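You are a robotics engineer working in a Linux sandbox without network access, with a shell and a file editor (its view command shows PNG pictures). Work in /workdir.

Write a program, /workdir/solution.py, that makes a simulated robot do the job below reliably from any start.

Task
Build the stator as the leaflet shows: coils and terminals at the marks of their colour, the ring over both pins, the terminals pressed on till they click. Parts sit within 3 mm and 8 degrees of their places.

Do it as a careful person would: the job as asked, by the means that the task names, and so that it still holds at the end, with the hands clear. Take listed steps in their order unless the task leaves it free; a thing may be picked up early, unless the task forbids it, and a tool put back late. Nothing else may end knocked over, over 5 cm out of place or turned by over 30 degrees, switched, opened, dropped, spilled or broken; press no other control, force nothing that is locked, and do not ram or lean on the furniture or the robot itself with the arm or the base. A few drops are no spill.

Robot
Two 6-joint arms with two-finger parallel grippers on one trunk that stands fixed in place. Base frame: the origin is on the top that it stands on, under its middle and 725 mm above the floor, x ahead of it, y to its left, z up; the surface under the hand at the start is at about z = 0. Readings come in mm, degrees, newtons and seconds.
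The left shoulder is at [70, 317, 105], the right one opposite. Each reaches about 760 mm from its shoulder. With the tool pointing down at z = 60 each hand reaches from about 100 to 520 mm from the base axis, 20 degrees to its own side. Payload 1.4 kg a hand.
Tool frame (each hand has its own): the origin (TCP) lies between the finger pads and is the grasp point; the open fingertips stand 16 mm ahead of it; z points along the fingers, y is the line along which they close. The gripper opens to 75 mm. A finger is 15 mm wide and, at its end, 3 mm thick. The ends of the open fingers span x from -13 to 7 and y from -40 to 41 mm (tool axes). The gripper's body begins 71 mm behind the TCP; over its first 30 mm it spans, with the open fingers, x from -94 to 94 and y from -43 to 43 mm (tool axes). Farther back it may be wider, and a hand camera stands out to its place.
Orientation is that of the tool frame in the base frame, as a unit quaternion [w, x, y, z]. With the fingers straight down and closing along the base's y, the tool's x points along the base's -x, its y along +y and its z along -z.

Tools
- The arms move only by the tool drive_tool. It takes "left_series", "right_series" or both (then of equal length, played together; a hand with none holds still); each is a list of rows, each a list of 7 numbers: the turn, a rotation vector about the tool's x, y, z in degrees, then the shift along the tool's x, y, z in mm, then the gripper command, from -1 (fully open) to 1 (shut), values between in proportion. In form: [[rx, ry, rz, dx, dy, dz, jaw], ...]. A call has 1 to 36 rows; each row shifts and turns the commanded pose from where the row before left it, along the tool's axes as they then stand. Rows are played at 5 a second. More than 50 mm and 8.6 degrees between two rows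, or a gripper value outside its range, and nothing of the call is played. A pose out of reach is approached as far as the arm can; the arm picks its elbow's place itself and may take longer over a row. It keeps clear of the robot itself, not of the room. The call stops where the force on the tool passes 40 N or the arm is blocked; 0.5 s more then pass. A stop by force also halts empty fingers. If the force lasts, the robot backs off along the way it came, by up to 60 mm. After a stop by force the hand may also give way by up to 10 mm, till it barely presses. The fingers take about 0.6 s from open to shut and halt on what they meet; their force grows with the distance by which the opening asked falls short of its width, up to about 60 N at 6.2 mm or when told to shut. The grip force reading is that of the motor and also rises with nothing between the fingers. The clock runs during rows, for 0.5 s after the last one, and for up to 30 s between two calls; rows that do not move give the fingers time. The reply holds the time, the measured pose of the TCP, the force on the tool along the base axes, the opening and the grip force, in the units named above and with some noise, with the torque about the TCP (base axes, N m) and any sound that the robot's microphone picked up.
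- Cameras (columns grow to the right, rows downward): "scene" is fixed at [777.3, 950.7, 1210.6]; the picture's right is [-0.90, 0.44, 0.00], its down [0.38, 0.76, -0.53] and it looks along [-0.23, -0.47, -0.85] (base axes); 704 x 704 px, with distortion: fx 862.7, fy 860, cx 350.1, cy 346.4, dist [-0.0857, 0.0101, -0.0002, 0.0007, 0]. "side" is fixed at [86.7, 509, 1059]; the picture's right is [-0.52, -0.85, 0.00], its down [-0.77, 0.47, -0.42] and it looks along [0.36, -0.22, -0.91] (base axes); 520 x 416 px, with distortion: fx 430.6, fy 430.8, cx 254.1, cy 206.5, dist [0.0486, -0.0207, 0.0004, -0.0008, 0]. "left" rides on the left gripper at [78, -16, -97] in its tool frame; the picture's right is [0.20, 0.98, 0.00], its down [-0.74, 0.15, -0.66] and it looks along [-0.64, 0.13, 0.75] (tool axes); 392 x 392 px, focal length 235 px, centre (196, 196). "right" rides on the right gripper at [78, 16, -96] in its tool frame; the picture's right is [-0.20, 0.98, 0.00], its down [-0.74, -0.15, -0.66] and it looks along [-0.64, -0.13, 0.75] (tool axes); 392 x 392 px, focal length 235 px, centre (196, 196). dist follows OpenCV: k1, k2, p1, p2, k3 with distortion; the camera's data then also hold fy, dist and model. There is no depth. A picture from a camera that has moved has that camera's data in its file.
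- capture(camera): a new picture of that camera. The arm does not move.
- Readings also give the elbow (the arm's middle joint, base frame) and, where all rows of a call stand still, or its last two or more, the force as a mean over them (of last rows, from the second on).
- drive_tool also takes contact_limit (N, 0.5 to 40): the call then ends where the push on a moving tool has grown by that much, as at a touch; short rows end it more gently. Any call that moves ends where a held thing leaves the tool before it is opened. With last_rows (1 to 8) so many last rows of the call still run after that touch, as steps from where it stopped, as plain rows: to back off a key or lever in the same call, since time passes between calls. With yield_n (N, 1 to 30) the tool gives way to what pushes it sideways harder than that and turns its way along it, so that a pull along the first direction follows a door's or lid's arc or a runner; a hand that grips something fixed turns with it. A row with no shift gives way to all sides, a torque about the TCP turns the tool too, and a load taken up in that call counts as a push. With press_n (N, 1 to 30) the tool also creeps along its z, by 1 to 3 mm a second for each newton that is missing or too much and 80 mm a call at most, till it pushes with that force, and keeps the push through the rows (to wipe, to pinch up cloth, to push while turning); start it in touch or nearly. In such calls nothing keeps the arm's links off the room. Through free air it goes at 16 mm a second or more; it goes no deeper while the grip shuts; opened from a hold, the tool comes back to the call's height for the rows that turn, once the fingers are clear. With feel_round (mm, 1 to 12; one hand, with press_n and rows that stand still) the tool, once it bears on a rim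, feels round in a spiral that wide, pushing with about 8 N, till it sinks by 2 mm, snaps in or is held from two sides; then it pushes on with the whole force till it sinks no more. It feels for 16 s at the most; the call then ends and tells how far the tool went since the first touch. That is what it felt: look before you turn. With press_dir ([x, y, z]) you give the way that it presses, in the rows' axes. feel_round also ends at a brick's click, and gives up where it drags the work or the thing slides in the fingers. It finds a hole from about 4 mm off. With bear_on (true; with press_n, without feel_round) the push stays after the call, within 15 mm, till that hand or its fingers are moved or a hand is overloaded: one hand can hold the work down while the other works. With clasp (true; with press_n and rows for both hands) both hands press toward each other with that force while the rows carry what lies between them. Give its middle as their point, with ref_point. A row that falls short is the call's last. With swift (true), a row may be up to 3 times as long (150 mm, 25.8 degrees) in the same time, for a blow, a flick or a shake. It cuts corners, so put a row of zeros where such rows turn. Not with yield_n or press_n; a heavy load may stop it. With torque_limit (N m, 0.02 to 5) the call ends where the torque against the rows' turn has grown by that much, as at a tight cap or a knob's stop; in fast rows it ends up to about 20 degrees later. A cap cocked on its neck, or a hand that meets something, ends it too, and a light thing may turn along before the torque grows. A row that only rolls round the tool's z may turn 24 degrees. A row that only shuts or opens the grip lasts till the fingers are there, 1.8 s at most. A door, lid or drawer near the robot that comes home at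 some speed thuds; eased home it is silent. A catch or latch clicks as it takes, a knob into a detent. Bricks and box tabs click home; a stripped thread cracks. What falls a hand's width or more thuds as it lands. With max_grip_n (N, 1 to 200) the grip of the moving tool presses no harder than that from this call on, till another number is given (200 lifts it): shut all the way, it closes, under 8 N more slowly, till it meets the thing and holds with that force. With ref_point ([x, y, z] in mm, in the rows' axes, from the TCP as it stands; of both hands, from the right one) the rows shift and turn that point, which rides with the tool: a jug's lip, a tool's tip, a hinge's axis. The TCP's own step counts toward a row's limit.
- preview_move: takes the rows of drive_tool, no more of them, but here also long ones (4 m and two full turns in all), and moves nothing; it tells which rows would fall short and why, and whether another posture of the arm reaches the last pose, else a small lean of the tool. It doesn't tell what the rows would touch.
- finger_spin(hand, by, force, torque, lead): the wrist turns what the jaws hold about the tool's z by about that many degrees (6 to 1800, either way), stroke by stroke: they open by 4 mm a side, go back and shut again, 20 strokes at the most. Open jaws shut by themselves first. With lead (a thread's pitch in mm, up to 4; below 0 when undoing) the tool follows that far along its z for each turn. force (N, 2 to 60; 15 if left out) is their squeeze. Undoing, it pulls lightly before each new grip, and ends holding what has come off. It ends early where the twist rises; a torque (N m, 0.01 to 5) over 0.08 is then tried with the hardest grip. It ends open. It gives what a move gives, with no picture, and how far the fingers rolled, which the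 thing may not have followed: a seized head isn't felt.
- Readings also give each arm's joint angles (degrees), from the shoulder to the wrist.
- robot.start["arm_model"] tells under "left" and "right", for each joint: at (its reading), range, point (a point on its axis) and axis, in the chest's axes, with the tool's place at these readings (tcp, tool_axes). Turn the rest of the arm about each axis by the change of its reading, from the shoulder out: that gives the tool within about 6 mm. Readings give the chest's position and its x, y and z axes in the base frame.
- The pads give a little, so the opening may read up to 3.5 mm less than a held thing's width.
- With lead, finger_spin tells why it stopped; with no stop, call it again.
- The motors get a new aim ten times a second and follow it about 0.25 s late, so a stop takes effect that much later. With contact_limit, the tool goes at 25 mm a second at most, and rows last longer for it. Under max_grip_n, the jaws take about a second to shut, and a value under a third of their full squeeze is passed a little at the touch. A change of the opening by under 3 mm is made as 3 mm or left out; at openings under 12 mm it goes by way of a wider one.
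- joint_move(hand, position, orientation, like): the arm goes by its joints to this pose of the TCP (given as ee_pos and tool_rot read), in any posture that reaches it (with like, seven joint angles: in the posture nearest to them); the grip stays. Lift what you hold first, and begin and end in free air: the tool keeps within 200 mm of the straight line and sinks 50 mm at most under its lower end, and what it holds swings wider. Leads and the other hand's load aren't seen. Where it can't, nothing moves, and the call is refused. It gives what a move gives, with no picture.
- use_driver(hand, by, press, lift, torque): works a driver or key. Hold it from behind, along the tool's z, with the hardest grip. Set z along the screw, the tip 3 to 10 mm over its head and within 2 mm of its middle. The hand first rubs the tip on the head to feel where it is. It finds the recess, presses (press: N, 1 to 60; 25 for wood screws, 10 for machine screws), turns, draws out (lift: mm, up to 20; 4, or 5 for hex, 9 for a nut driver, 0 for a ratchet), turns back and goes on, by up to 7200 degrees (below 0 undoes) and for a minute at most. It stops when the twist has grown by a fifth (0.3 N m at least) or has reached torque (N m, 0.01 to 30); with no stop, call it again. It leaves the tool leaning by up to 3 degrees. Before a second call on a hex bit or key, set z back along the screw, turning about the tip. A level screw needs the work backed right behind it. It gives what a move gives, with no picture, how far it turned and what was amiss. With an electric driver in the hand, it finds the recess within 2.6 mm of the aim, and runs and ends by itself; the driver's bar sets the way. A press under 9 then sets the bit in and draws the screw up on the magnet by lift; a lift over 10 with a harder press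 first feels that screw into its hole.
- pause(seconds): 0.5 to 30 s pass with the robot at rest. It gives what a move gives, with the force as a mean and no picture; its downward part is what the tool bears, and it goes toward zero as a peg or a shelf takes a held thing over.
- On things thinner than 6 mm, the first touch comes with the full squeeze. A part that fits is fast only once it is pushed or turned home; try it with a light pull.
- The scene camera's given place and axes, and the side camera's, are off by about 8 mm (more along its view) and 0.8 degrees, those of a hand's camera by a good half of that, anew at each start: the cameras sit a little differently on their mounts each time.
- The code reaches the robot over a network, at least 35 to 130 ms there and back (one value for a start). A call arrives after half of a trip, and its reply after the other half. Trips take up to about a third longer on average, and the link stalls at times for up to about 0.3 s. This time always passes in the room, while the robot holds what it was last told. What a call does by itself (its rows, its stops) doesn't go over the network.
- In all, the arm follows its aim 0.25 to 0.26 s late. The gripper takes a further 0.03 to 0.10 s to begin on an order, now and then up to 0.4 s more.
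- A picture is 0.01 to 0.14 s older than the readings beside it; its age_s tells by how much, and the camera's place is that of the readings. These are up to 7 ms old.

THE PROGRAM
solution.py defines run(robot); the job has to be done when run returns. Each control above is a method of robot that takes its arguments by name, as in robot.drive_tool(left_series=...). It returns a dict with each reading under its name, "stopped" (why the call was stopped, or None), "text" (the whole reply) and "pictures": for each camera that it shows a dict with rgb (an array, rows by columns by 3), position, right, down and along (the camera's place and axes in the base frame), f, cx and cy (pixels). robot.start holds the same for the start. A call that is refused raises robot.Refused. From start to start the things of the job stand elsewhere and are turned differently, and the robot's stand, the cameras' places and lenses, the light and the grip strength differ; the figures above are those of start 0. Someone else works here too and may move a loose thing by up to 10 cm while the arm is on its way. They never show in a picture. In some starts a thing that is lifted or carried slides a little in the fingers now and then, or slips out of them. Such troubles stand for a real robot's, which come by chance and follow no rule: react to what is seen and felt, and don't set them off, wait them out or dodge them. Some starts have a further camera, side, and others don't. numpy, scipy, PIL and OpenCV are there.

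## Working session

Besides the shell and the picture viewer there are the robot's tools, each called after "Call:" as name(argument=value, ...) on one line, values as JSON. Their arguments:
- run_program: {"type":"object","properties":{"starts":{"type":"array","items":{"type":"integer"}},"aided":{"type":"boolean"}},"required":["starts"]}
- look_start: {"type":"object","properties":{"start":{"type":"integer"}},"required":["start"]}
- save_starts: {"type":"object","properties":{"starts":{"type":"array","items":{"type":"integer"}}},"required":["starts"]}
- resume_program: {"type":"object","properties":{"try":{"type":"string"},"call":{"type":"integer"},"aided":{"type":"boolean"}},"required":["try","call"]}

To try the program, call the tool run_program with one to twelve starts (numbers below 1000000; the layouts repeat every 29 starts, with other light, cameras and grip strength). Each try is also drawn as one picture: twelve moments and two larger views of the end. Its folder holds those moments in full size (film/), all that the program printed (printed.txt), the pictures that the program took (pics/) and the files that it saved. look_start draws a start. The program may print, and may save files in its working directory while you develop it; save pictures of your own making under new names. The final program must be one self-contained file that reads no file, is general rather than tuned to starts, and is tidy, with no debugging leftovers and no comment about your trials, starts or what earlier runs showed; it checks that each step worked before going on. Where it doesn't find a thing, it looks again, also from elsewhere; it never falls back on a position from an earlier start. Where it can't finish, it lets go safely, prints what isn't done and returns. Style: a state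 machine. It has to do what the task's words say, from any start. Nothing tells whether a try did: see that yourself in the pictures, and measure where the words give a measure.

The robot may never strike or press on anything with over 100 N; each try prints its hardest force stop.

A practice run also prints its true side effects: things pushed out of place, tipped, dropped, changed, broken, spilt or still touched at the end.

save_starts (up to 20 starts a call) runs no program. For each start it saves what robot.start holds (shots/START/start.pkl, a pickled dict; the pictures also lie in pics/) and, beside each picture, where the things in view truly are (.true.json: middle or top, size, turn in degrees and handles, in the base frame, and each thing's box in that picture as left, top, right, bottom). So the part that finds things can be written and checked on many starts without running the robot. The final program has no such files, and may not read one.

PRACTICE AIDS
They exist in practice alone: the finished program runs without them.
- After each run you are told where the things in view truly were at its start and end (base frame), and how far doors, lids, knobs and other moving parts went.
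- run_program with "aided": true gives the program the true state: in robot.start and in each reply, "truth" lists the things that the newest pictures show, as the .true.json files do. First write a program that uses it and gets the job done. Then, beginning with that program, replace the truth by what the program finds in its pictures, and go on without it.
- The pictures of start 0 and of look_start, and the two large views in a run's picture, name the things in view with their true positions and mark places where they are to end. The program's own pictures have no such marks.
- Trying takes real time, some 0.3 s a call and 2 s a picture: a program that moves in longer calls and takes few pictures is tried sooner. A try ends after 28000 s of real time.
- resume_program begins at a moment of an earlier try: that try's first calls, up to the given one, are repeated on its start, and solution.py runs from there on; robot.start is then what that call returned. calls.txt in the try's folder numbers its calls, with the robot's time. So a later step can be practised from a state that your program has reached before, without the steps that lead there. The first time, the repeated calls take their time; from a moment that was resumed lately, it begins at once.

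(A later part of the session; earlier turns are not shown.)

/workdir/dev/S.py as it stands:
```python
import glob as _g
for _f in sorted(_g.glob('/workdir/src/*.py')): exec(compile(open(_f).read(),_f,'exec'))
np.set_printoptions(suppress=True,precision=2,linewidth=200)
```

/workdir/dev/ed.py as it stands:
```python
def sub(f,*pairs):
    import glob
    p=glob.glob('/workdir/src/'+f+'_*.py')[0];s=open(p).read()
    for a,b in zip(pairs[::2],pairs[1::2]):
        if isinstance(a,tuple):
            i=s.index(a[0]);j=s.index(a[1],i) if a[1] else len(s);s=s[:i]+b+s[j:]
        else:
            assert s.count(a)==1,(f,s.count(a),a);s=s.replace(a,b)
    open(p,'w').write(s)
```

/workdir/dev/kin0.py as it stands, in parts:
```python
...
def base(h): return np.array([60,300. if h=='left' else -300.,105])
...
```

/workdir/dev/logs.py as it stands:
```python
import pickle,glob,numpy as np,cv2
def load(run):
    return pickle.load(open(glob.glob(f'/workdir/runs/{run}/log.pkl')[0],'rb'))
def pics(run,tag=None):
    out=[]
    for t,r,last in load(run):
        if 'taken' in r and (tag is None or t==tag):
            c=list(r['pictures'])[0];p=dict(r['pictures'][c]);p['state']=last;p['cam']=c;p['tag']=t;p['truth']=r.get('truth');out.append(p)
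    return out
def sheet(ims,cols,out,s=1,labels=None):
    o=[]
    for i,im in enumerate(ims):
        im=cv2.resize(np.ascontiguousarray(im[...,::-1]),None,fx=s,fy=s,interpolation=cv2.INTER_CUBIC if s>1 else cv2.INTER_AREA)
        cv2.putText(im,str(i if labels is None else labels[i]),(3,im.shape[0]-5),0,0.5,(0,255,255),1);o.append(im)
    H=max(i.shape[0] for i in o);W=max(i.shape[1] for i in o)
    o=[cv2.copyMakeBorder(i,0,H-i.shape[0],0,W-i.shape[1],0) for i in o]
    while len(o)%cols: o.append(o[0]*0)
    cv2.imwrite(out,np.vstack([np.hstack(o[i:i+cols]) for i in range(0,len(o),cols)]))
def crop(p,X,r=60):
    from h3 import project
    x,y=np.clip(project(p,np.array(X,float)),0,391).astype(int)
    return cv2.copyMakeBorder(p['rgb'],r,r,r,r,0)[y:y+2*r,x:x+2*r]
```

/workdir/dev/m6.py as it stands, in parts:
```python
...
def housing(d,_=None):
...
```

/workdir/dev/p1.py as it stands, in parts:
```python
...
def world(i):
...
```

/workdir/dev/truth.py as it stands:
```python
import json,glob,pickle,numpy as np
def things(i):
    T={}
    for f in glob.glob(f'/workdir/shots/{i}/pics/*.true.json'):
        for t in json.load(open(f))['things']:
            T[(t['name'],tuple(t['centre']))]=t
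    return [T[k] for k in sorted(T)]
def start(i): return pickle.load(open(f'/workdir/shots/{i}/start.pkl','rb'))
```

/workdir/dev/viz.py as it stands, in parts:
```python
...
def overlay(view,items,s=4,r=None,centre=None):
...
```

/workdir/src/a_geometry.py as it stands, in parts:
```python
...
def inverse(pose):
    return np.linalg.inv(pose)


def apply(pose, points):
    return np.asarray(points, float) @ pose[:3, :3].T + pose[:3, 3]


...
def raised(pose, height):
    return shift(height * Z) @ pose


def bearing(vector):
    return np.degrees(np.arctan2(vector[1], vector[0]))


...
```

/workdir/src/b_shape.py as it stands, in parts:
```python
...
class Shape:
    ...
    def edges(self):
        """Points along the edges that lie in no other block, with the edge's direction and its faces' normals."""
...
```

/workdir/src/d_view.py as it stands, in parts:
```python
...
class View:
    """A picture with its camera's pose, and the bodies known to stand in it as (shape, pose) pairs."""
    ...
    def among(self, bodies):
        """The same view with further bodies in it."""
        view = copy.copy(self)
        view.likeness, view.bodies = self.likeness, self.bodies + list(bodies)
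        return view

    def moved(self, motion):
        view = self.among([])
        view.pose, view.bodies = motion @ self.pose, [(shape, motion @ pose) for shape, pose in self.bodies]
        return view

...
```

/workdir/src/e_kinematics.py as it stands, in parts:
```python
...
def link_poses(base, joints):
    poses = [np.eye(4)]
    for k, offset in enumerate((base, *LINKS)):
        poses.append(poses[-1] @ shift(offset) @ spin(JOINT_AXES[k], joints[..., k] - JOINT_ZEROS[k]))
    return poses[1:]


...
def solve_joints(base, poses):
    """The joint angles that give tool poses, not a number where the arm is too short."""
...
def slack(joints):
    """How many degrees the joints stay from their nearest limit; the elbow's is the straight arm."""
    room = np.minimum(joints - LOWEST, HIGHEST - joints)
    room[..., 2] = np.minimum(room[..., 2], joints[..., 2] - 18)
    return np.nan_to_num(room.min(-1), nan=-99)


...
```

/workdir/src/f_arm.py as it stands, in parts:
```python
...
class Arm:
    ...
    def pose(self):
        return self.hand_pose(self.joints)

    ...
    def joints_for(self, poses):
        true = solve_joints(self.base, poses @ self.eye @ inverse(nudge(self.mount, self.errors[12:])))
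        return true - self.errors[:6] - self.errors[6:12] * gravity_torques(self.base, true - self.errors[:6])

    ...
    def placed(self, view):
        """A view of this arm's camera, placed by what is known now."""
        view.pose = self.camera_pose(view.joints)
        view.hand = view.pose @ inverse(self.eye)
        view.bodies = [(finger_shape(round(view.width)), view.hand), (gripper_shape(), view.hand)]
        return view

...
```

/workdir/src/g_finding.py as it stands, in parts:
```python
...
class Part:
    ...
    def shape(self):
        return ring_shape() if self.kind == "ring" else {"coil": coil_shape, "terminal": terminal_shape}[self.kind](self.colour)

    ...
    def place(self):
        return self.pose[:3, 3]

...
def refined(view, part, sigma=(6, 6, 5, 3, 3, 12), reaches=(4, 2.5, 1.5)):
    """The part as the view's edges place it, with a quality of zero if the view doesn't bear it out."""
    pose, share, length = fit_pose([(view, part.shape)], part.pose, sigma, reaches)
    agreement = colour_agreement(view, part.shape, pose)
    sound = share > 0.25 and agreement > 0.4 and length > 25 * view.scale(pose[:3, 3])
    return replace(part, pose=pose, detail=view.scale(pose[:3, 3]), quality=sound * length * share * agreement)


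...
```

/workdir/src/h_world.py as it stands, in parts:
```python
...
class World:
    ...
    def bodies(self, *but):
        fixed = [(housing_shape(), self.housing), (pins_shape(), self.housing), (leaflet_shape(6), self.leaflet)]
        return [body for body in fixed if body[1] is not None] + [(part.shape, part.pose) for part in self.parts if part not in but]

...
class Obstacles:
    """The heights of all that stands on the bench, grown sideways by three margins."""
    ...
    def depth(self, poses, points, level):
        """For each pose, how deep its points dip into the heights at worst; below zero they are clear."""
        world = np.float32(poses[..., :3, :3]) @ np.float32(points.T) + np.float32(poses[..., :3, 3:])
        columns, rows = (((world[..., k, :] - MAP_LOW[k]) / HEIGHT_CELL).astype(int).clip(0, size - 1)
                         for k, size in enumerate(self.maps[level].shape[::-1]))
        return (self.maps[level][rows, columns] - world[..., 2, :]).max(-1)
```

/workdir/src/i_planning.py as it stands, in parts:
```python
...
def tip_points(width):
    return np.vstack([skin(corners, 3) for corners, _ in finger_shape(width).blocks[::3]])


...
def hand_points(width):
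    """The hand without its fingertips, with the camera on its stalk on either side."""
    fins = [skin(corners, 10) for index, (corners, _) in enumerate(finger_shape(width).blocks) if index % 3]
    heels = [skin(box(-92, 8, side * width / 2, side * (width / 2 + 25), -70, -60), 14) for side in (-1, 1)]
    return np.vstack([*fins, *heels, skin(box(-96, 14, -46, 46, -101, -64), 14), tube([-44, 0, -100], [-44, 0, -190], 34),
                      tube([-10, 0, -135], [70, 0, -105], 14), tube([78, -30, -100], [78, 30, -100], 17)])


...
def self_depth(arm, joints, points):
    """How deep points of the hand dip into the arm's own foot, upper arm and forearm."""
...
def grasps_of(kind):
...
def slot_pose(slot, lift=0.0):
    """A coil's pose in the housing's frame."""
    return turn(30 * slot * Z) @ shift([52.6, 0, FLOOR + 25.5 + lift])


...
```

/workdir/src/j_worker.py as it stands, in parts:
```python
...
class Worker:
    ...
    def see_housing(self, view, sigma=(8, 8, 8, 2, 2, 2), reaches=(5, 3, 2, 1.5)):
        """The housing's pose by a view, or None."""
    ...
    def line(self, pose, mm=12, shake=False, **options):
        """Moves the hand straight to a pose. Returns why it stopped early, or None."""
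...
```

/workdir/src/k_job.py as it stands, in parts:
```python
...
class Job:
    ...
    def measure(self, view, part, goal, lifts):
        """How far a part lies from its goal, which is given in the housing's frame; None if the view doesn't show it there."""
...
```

```bash
cd /workdir/dev; cat > t2.py <<'E'
from viz import *
import S,pickle,glob,sys
from logs import sheet
def load(run,snap='end'):
    d=glob.glob(f'/workdir/runs/{run}*')[0];job=pickle.load(open(glob.glob(d+f'/snap_{snap}*.pkl')[0],'rb'));L=pickle.load(open(d+'/rec.pkl','rb'))
    return job,L
def views(a,L):
    V=[None];width=75
    for n,k,r in L:
        if n=='capture':
            v=View(list(r['pictures'].values())[0])
            if k['camera']==a.side: v.joints,v.width=solve_joints(a.base,v.pose@inverse(a.mount)),width;a.placed(v)
            V.append(v)
        elif a.side+'_width' in r: width=r[a.side+'_width']
    return V
E
python3 - <<'E'
from t2 import *
import truth
print(sorted({(tuple(np.round(t['foot_top_z'],1)),tuple(t['size']) if 'size' in t else 0) for i in range(29) for t in truth.things(i) if 'terminal' in t['name']},key=str)[:12])
job,L=load('016','337_choose');V=views(job.arm,L);w=job.world;ims=[]
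S.print=lambda *a:0
for k in (25,32,33,34):
    print(k,[(s,None if o is None else round(o[2],1)) for s,c in sorted(job.filled.items()) for o in [job.measure(V[k],c,slot_pose(s),(0,4,9))]])
    h=job.worker.see_housing(V[k]);v=V[k].moved(w.housing@inverse(h))
    if k in(25,34): ims.append(np.hstack([overlay(v.among(w.bodies(job.filled[s])),[(job.filled[s].shape,job.filled[s].pose)],5,50) for s in(10,11)]))
sheet(ims,1,'../v/a.png')
E
```

```text
[((np.float64(0.0), np.float64(15.0)), (15.0, 15.0, 28.0)), ((np.float64(0.0), np.float64(28.0)), (15.0, 15.0, 28.0))]
25 [(0, np.float64(-0.1)), (1, np.float64(-0.9)), (2, np.float64(-0.7)), (3, np.float64(-0.6)), (4, np.float64(-0.0)), (5, np.float64(-0.4)), (6, np.float64(-1.0)), (7, np.float64(0.0)), (8, np.float64(-0.6)), (9, np.float64(-0.2)), (10, np.float64(4.8)), (11, None)]
32 [(0, np.float64(-0.7)), (1, np.float64(-1.4)), (2, np.float64(-1.8)), (3, np.float64(0.4)), (4, np.float64(0.1)), (5, np.float64(0.0)), (6, np.float64(-0.9)), (7, np.float64(-0.1)), (8, np.float64(1.0)), (9, np.float64(-0.0)), (10, np.float64(0.8)), (11, None)]
33 [(0, np.float64(-0.2)), (1, np.float64(-0.9)), (2, np.float64(-0.9)), (3, np.float64(-1.0)), (4, np.float64(-0.2)), (5, np.float64(0.0)), (6, np.float64(-0.7)), (7, np.float64(-0.1)), (8, np.float64(-0.4)), (9, np.float64(-0.4)), (10, np.float64(0.9)), (11, None)]
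34 [(0, np.float64(-1.1)), (1, np.float64(-1.2)), (2, np.float64(-0.9)), (3, np.float64(-0.7)), (4, np.float64(-0.2)), (5, np.float64(-0.1)), (6, np.float64(-1.0)), (7, np.float64(0.2)), (8, np.float64(-0.3)), (9, np.float64(-0.3)), (10, np.float64(2.1)), (11, np.float64(3.9))]
```

View /workdir/v/a.png

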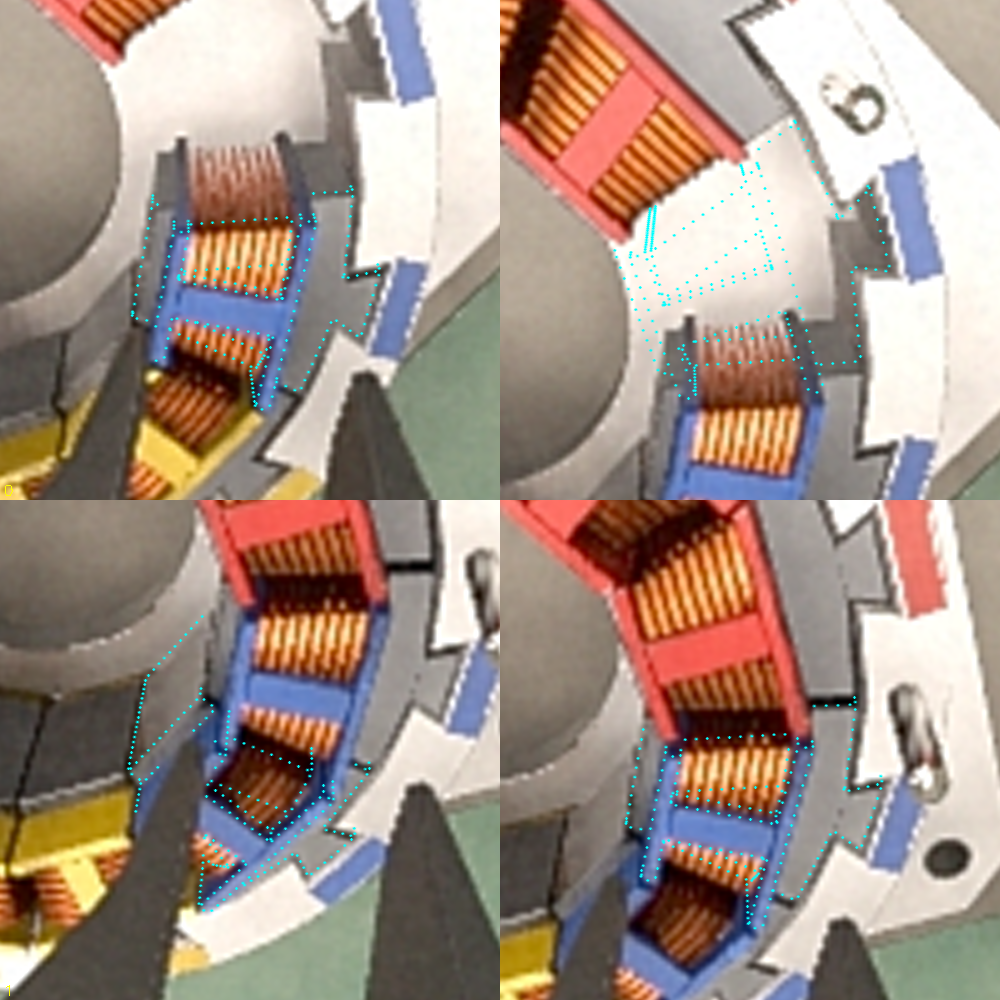

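```bash
cd /workdir/dev; cat > t3.py <<'E'
from t2 import *
import time
job,L=load('016','337_choose');V=views(job.arm,L);w=job.world
S.print=lambda *a:0
E=[];t=time.time()
for k in (8,9,12,13,14,18,19,20,23,24,25,32,33,34):
    h=job.worker.see_housing(V[k])
    if h is None: continue
    row=[]
    for s,c in sorted(job.filled.items()):
        if c.colour==2 and k<25 or s==11 and k<34 or c.colour==1 and k<9: continue
        own=V[k].moved(w.housing@inverse(h)).among(w.bodies(c))
        fits=[refined(own,replace(c,pose=raised(c.pose,l)),(0.5,0.5,5,2,2,2),(3,2,1.5)) for l in(0,4,9)];b=max(fits,key=lambda f:f.quality)
        row.append(b.place[2]-c.place[2] if b.quality else np.nan)
    E+=row
E=np.array(E);print('seated',len(E),np.isnan(E).sum(),'mean %.2f sd %.2f'%(np.nanmean(E),np.nanstd(E)),np.sort(E[np.isfinite(E)])[[0,1,2,-5,-4,-3,-2,-1]],time.time()-t)
E
python3 t3.py; python3 - <<'E'
from ed import sub
sub('b','''        for (corners, _), hull in zip(self.blocks, self.hulls):
''','''        for (corners, material), hull in zip(self.blocks, self.hulls):
''','''(b - a) / norm(b - a), *normals] for''','''(b - a) / norm(b - a), *normals, [material] * 3] for''',
'''with the edge's direction and its faces' normals."""''','''with the edge's direction, its faces' normals and its material."""''')
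sub('d','''    points, directions, first, second = np.moveaxis(shape.edges, 1, 0)''','''    points, directions, first, second, own = np.moveaxis(shape.edges, 1, 0)''',
'''    keep = (facing[0] != facing[1]) | (facing[0] & ((first * second).sum(1) < 0.8))
''','''    keep = ((facing[0] != facing[1]) | (facing[0] & ((first * second).sum(1) < 0.8))) & ~np.isin(own[:, 0], (COPPER, BRASS))
''','''    keep = ~np.isin(materials, (COPPER, BRASS)).any(1)
    points, pixels, normals, materials, lengths = (item[keep] for item in (points, pixels, normals, materials, lengths))
''','')
E
python3 t3.py
```

```text
seated 121 5 mean -0.30 sd 0.90 [-1.84 -1.79 -1.69  1.02  1.77  2.11  3.92  4.83] 22.9510395526886
seated 121 5 mean -0.37 sd 0.68 [-2.21 -1.84 -1.83  0.98  1.19  1.27  1.42  1.99] 17.890488147735596
```

```bash
cd /workdir/dev; cat > p2.py <<'E'
from p1 import *
ims=[]
for i,pt in((17,(147,-643)),(26,(80,-1)),(21,(139,249)),(3,(363,209)),(16,(687,-302)),(23,(703,-452))):
    w,a=world(i);p=min(w.parts,key=lambda p:norm(p.place[:2]-pt))
    if p.kind!='coil': w.parts=[q for q in w.parts if q.kind!='coil']
    o=Obstacles(w,p);m=o.maps[0];im=cv2.applyColorMap(np.uint8(np.sqrt(m.clip(0,300)/300)*255),cv2.COLORMAP_JET)[...,::-1].copy()
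    c=lambda x:tuple(((np.array(x[:2])-MAP_LOW)/2).astype(int).tolist())
    for q in apply(p.pose,p.shape.edges[::5,0]): cv2.circle(im,c(q),0,(255,255,255))
    cv2.circle(im,c(a.base),20,(255,255,255));cv2.line(im,c(a.base),c(p.place),(255,255,255))
    x,y=c(p.place);ims.append(cv2.copyMakeBorder(im,200,200,200,200,0)[y:y+400,x:x+400][::-1])
    print(i,p,p.place,bearing(p.pose[:3,2]),bearing(p.pose[:3,0]),bearing(p.place-a.base))
sheet(ims,3,'../v/a.png',1.25)
E
rm ../v/a.png; python3 p2.py
```

```text
17 yellow terminal [ 147.  -643.     7.6] 66.99999999999999 -113.0 -75.76740438946258
26 yellow terminal [80.  -1.   7.6] -66.0 114.00000000000001 -86.19855929549674
21 yellow coil [139.  249.   25.5] 0.0 21.0 -32.845058302777765
3 ring [361.9  215.91   0.  ] 0.0 99.0 59.664475105861484
16 blue terminal [ 687.  -302.     7.6] -122.0 58.00000000000001 -0.1827610372897531
23 blue terminal [ 703.  -452.     7.6] -34.99999999999999 145.0 -13.300104723775108
```

View /workdir/v/a.png

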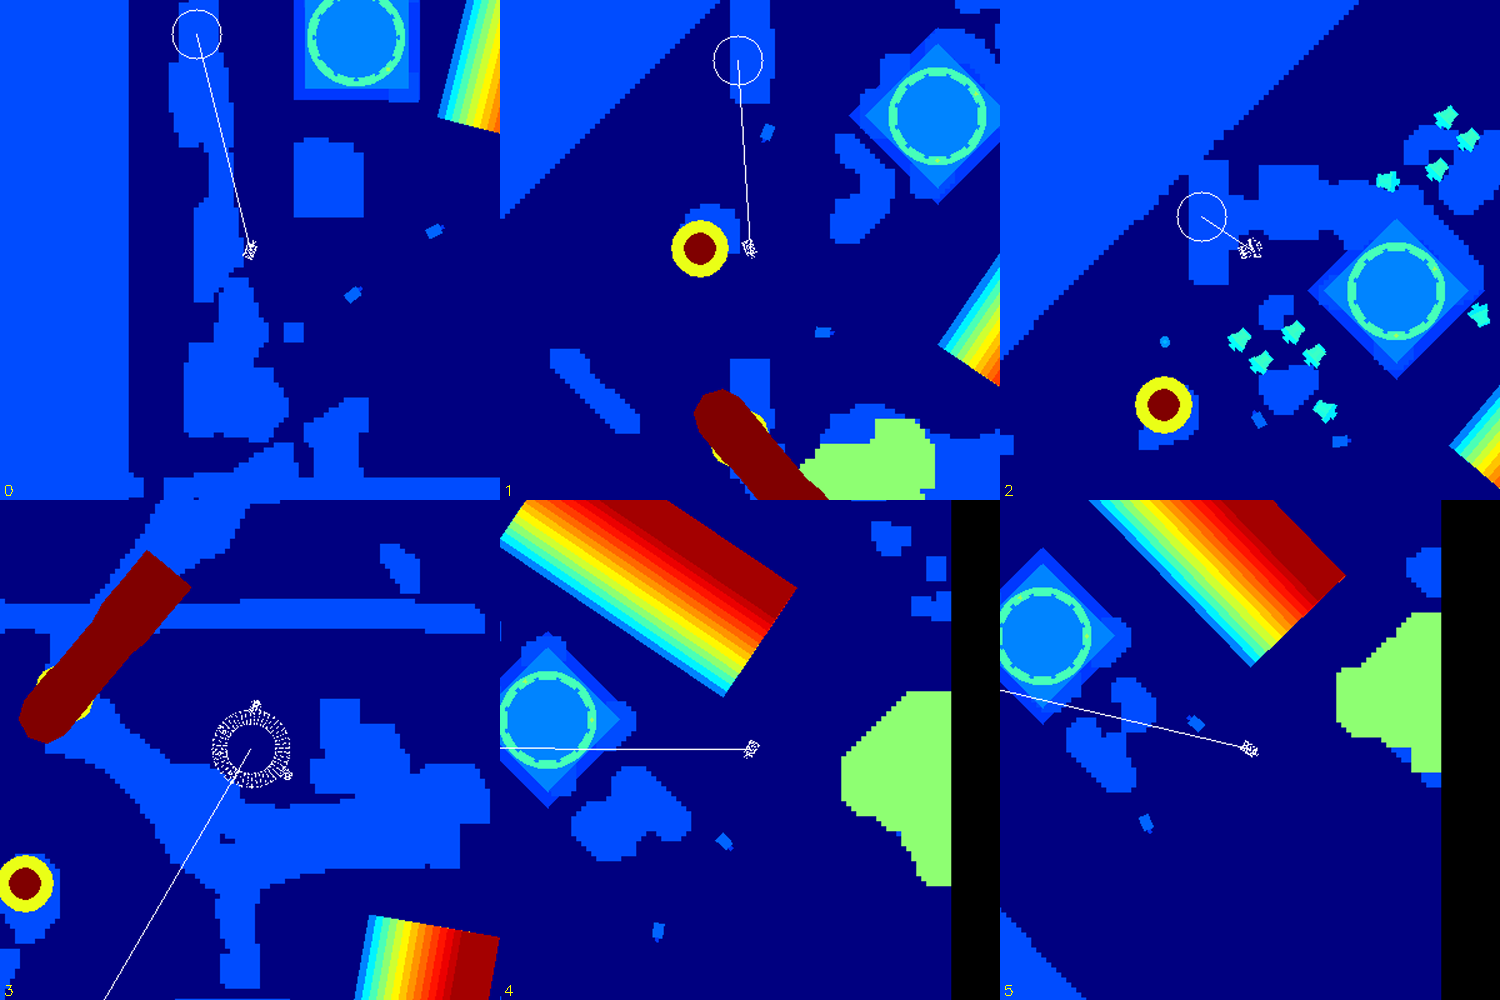

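```bash
cd /workdir/dev; python3 - <<'E'
from p1 import *
w,a=world(21);p=min(w.parts,key=lambda p:norm(p.place[:2]-(139,249)));w.green=w.seen.copy();o=Obstacles(w,p)
for k,g in enumerate(grasps_of('coil')):
    h=p.pose@g.pose;j=a.joints_for(h);j2=a.joints_for(raised(h,HOVER))
    if slack(j)>-6 and h[2,2]<-.1:
        pts=hand_points(round(g.opening));L=link_poses(a.base,j)
        print(k,g.width,'lean %.0f'%np.degrees(np.arccos(-h[2,2])),j.round(0),'slack %.0f %.0f'%(slack(j),slack(j2)),'self %.0f'%self_depth(a,j,pts),'obs %.0f'%o.depth(h,pts,1),'tips %.0f'%o.depth(h,tip_points(g.opening),0),[round(float(o.depth(L[l],q,3))) for l,q in LINK_POINTS.items()])
import truth
for i in range(29):
    w,a=world(i);print(i,sorted(round(norm(p.place[:2]-a.base[:2])) for p in w.parts)[:2],sorted(round(norm(p.place[:2])) for p in w.parts)[:2],end='; ')
E
```

```text
1 18.6 lean 60 [ 84.  10. 158.  70. -23.  14.] slack 17 6 self 45 obs -1 tips -32 [-120, -54]
3 18.6 lean 50 [ 81.  -7. 159.  75. -22.  20.] slack 13 1 self 46 obs -21 tips -38 [-153, -85]
4 18.6 lean 40 [ 25. -55. 151.  86. -40. -96.] slack 2 -4 self 39 obs -59 tips -39 [-218, -191]
5 18.6 lean 40 [ 76. -23. 158.  80. -22.  28.] slack 8 -3 self 44 obs -42 tips -39 [-183, -116]
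6 18.6 lean 30 [ -6. -60. 150.  74. -26. -59.] slack 14 9 self 28 obs -62 tips -40 [-199, -195]
7 18.6 lean 30 [ 67. -38. 156.  84. -21.  40.] slack 4 -5 self 45 obs -51 tips -40 [-210, -146]
8 18.6 lean 20 [-28. -54. 148.  69. -13. -40.] slack 19 13 self 18 obs -65 tips -40 [-222, -201]
9 18.6 lean 20 [ 49. -50. 154.  86. -18.  61.] slack 2 -4 self 47 obs -57 tips -40 [-234, -174]
10 18.6 lean 10 [-40. -43. 145.  69.  -5. -29.] slack 19 13 self 20 obs -67 tips -41 [-257, -205]
11 18.6 lean 10 [ 20. -56. 151.  84. -10.  91.] slack 4 -2 self 41 obs -63 tips -41 [-212, -195]
12 18.6 lean 0 [-46. -32. 142.  69.   0. -23.] slack 19 11 self 21 obs -68 tips -42 [-262, -206]
13 18.6 lean 0 [-11. -53. 148.  84.  -0. 122.] slack -4 -4 self 40 obs -68 tips -42 [-225, -206]
14 18.6 lean 10 [-51. -21. 139.  71.   3. -18.] slack 17 9 self 21 obs -63 tips -41 [-251, -190]
16 18.6 lean 20 [-53.  -9. 135.  73.   5. -15.] slack 15 6 self 18 obs -47 tips -40 [-215, -112]
18 18.6 lean 30 [-55.   1. 132.  76.   7. -12.] slack 12 4 self 11 obs -24 tips -40 [-155, -87]
20 18.6 lean 40 [-56.  12. 128.  79.   8. -10.] slack 9 1 self 5 obs -1 tips -39 [-135, -67]
22 18.6 lean 50 [-57.  22. 125.  83.   9.  -8.] slack 5 -2 self -1 obs 23 tips -38 [-101, -39]
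24 18.6 lean 60 [-58.  32. 122.  87.  10.  -6.] slack 1 -5 self -6 obs 46 tips -32 [-63, -9]
26 28.8 lean 40 [-85. -42. 149.  85.  38. 110.] slack 3 -4 self 30 obs -58 tips -38 [-246, -184]
27 28.8 lean 40 [-119.  -15.  153.   75.   25.  -33.] slack 13 3 self 25 obs -41 tips -38 [-184, -116]
28 28.8 lean 30 [-63. -49. 148.  77.  30.  83.] slack 11 5 self 30 obs -61 tips -39 [-238, -201]
29 28.8 lean 30 [-111.  -29.  153.   77.   22.  -44.] slack 11 2 self 26 obs -50 tips -39 [-211, -146]
30 28.8 lean 20 [-41. -49. 147.  71.  18.  61.] slack 17 10 self 22 obs -64 tips -39 [-240, -203]
31 28.8 lean 20 [-99. -40. 151.  78.  17. -58.] slack 10 2 self 30 obs -56 tips -39 [-233, -173]
32 28.8 lean 10 [-26. -42. 145.  69.   7.  46.] slack 19 12 self 12 obs -66 tips -40 [-261, -205]
33 28.8 lean 10 [-81. -47. 150.  79.  10. -78.] slack 9 3 self 31 obs -62 tips -40 [-246, -194]
34 28.8 lean 0 [-15. -33. 143.  69.  -0.  36.] slack 19 11 self 1 obs -67 tips -41 [-261, -205]
35 28.8 lean 0 [ -59.  -47.  147.   79.    0. -100.] slack 9 2 self 29 obs -67 tips -41 [-244, -205]
36 28.8 lean 10 [ -9. -22. 140.  71.  -5.  29.] slack 17 9 self -3 obs -62 tips -40 [-250, -189]
37 28.8 lean 10 [ -38.  -42.  145.   82.   -9. -121.] slack -3 -3 self 26 obs -66 tips -40 [-261, -207]
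38 28.8 lean 20 [ -4. -11. 137.  72.  -8.  24.] slack 16 7 self -1 obs -56 tips -39 [-233, -168]
40 28.8 lean 30 [ -1.  -1. 134.  75. -11.  19.] slack 13 5 self 1 obs -50 tips -39 [-210, -143]
42 28.8 lean 40 [  1.  10. 131.  78. -13.  16.] slack 10 2 self 1 obs -41 tips -38 [-155, -115]
53 35 lean 75 [ 84.  40. 154.  61. -26.   8.] slack 21 18 self 44 obs 44 tips -7 [-54, 10]
55 35 lean 60 [ 82.  16. 158.  63. -25.  16.] slack 17 13 self 43 obs 17 tips -15 [-108, -36]
56 35 lean 45 [  39.  -46.  156.   87.  -42. -115.] slack 1 -6 self 45 obs -36 tips -22 [-220, -157]
57 35 lean 45 [ 77. -10. 161.  70. -24.  26.] slack 14 6 self 45 obs -14 tips -22 [-154, -83]
58 35 lean 45 [-56.  20. 128.  77.   9. -10.] slack 11 3 self -1 obs 16 tips -22 [-102, -27]
60 35 lean 60 [-57.  35. 122.  83.  11.  -6.] slack 5 -2 self -10 obs 54 tips -15 [-47, 8]
62 35 lean 75 [-57.  49. 117.  89.  12.  -3.] slack -1 -7 self -16 obs 91 tips -7 [15, 53]
81 32.6 lean 75 [-126.   40.  149.   64.   31.   -9.] slack 22 15 self 23 obs 44 tips -7 [-52, 10]
83 32.6 lean 60 [-125.   18.  154.   64.   29.  -19.] slack 21 13 self 24 obs 17 tips -15 [-108, -36]
84 32.6 lean 45 [-90. -37. 154.  83.  41. 119.] slack -1 -3 self 28 obs -36 tips -22 [-220, -156]
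85 32.6 lean 45 [-120.   -6.  156.   67.   27.  -30.] slack 19 9 self 25 obs -14 tips -22 [-156, -84]
86 32.6 lean 45 [  2.  19. 129.  76. -13.  14.] slack 12 4 self -3 obs -14 tips -22 [-120, -82]
88 32.6 lean 60 [  3.  34. 124.  82. -15.   9.] slack 6 -0 self -9 obs 17 tips -15 [-52, -16]
90 32.6 lean 75 [  4.  48. 119.  88. -16.   5.] slack -0 -5 self -13 obs 44 tips -7 [9, 38]
0 [196, 220] [139, 150]; 1 [176, 195] [130, 140]; 2 [117, 198] [91, 150]; 3 [181, 238] [241, 270]; 4 [221, 245] [242, 268]; 5 [119, 216] [140, 171]; 6 [114, 129] [216, 218]; 7 [157, 166] [87, 174]; 8 [167, 184] [121, 122]; 9 [170, 197] [134, 154]; 10 [245, 250] [236, 242]; 11 [179, 217] [118, 133]; 12 [141, 148] [205, 207]; 13 [105, 180] [161, 161]; 14 [153, 207] [103, 157]; 15 [148, 163] [118, 135]; 16 [161, 162] [147, 208]; 17 [113, 204] [242, 261]; 18 [134, 142] [165, 230]; 19 [136, 185] [242, 260]; 20 [235, 247] [147, 256]; 21 [94, 205] [101, 153]; 22 [124, 183] [97, 130]; 23 [145, 146] [177, 216]; 24 [186, 210] [157, 191]; 25 [203, 234] [118, 157]; 26 [125, 217] [80, 167]; 27 [223, 225] [115, 125]; 28 [124, 207] [161, 164]; 
```

Call:
look_start(start=21)

```text
time_s: 0.0
left_ee_pos: [398.3, 296.8, 109.0]
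left_tool_rot: [-0.01, -0.001, 1.0, -0.002]
left_ft_force: [0.6, -0.1, -0.1]
left_moment: [-0.02, 0.03, -0.01]
left_width: 75.0
left_grasp_force: 0.2
left_joint angles: [0.4, 25.8, 0.0, 76.6, 78.7, 89.8, 0.5]
left_elbow: [194.9, 298.9, 343.0]
right_ee_pos: [387.7, -220.8, 118.1]
right_tool_rot: [-0.018, 0.0, 1.0, -0.002]
right_ft_force: [0.4, 0.9, -0.3]
right_moment: [-0.01, 0.01, -0.02]
right_width: 75.0
right_grasp_force: 0.0
right_joint angles: [11.9, 26.3, 0.0, 74.0, 81.8, 89.7, 11.9]
right_elbow: [194.0, -271.9, 342.1]
chest position: [0.1, 0.1, 104.8]
chest axes: [[1.0, 0.0, 0.0], [0.0, 1.0, 0.0], [0.0, 0.0, 1.0]]
pictures: runs/017_start21/pics/000_scene.png, runs/017_start21/pics/000_right.png, runs/017_start21/pics/000_left.png, runs/017_start21/pics/000_side.png
```

View /workdir/runs/017_start21/pics/000_scene.png

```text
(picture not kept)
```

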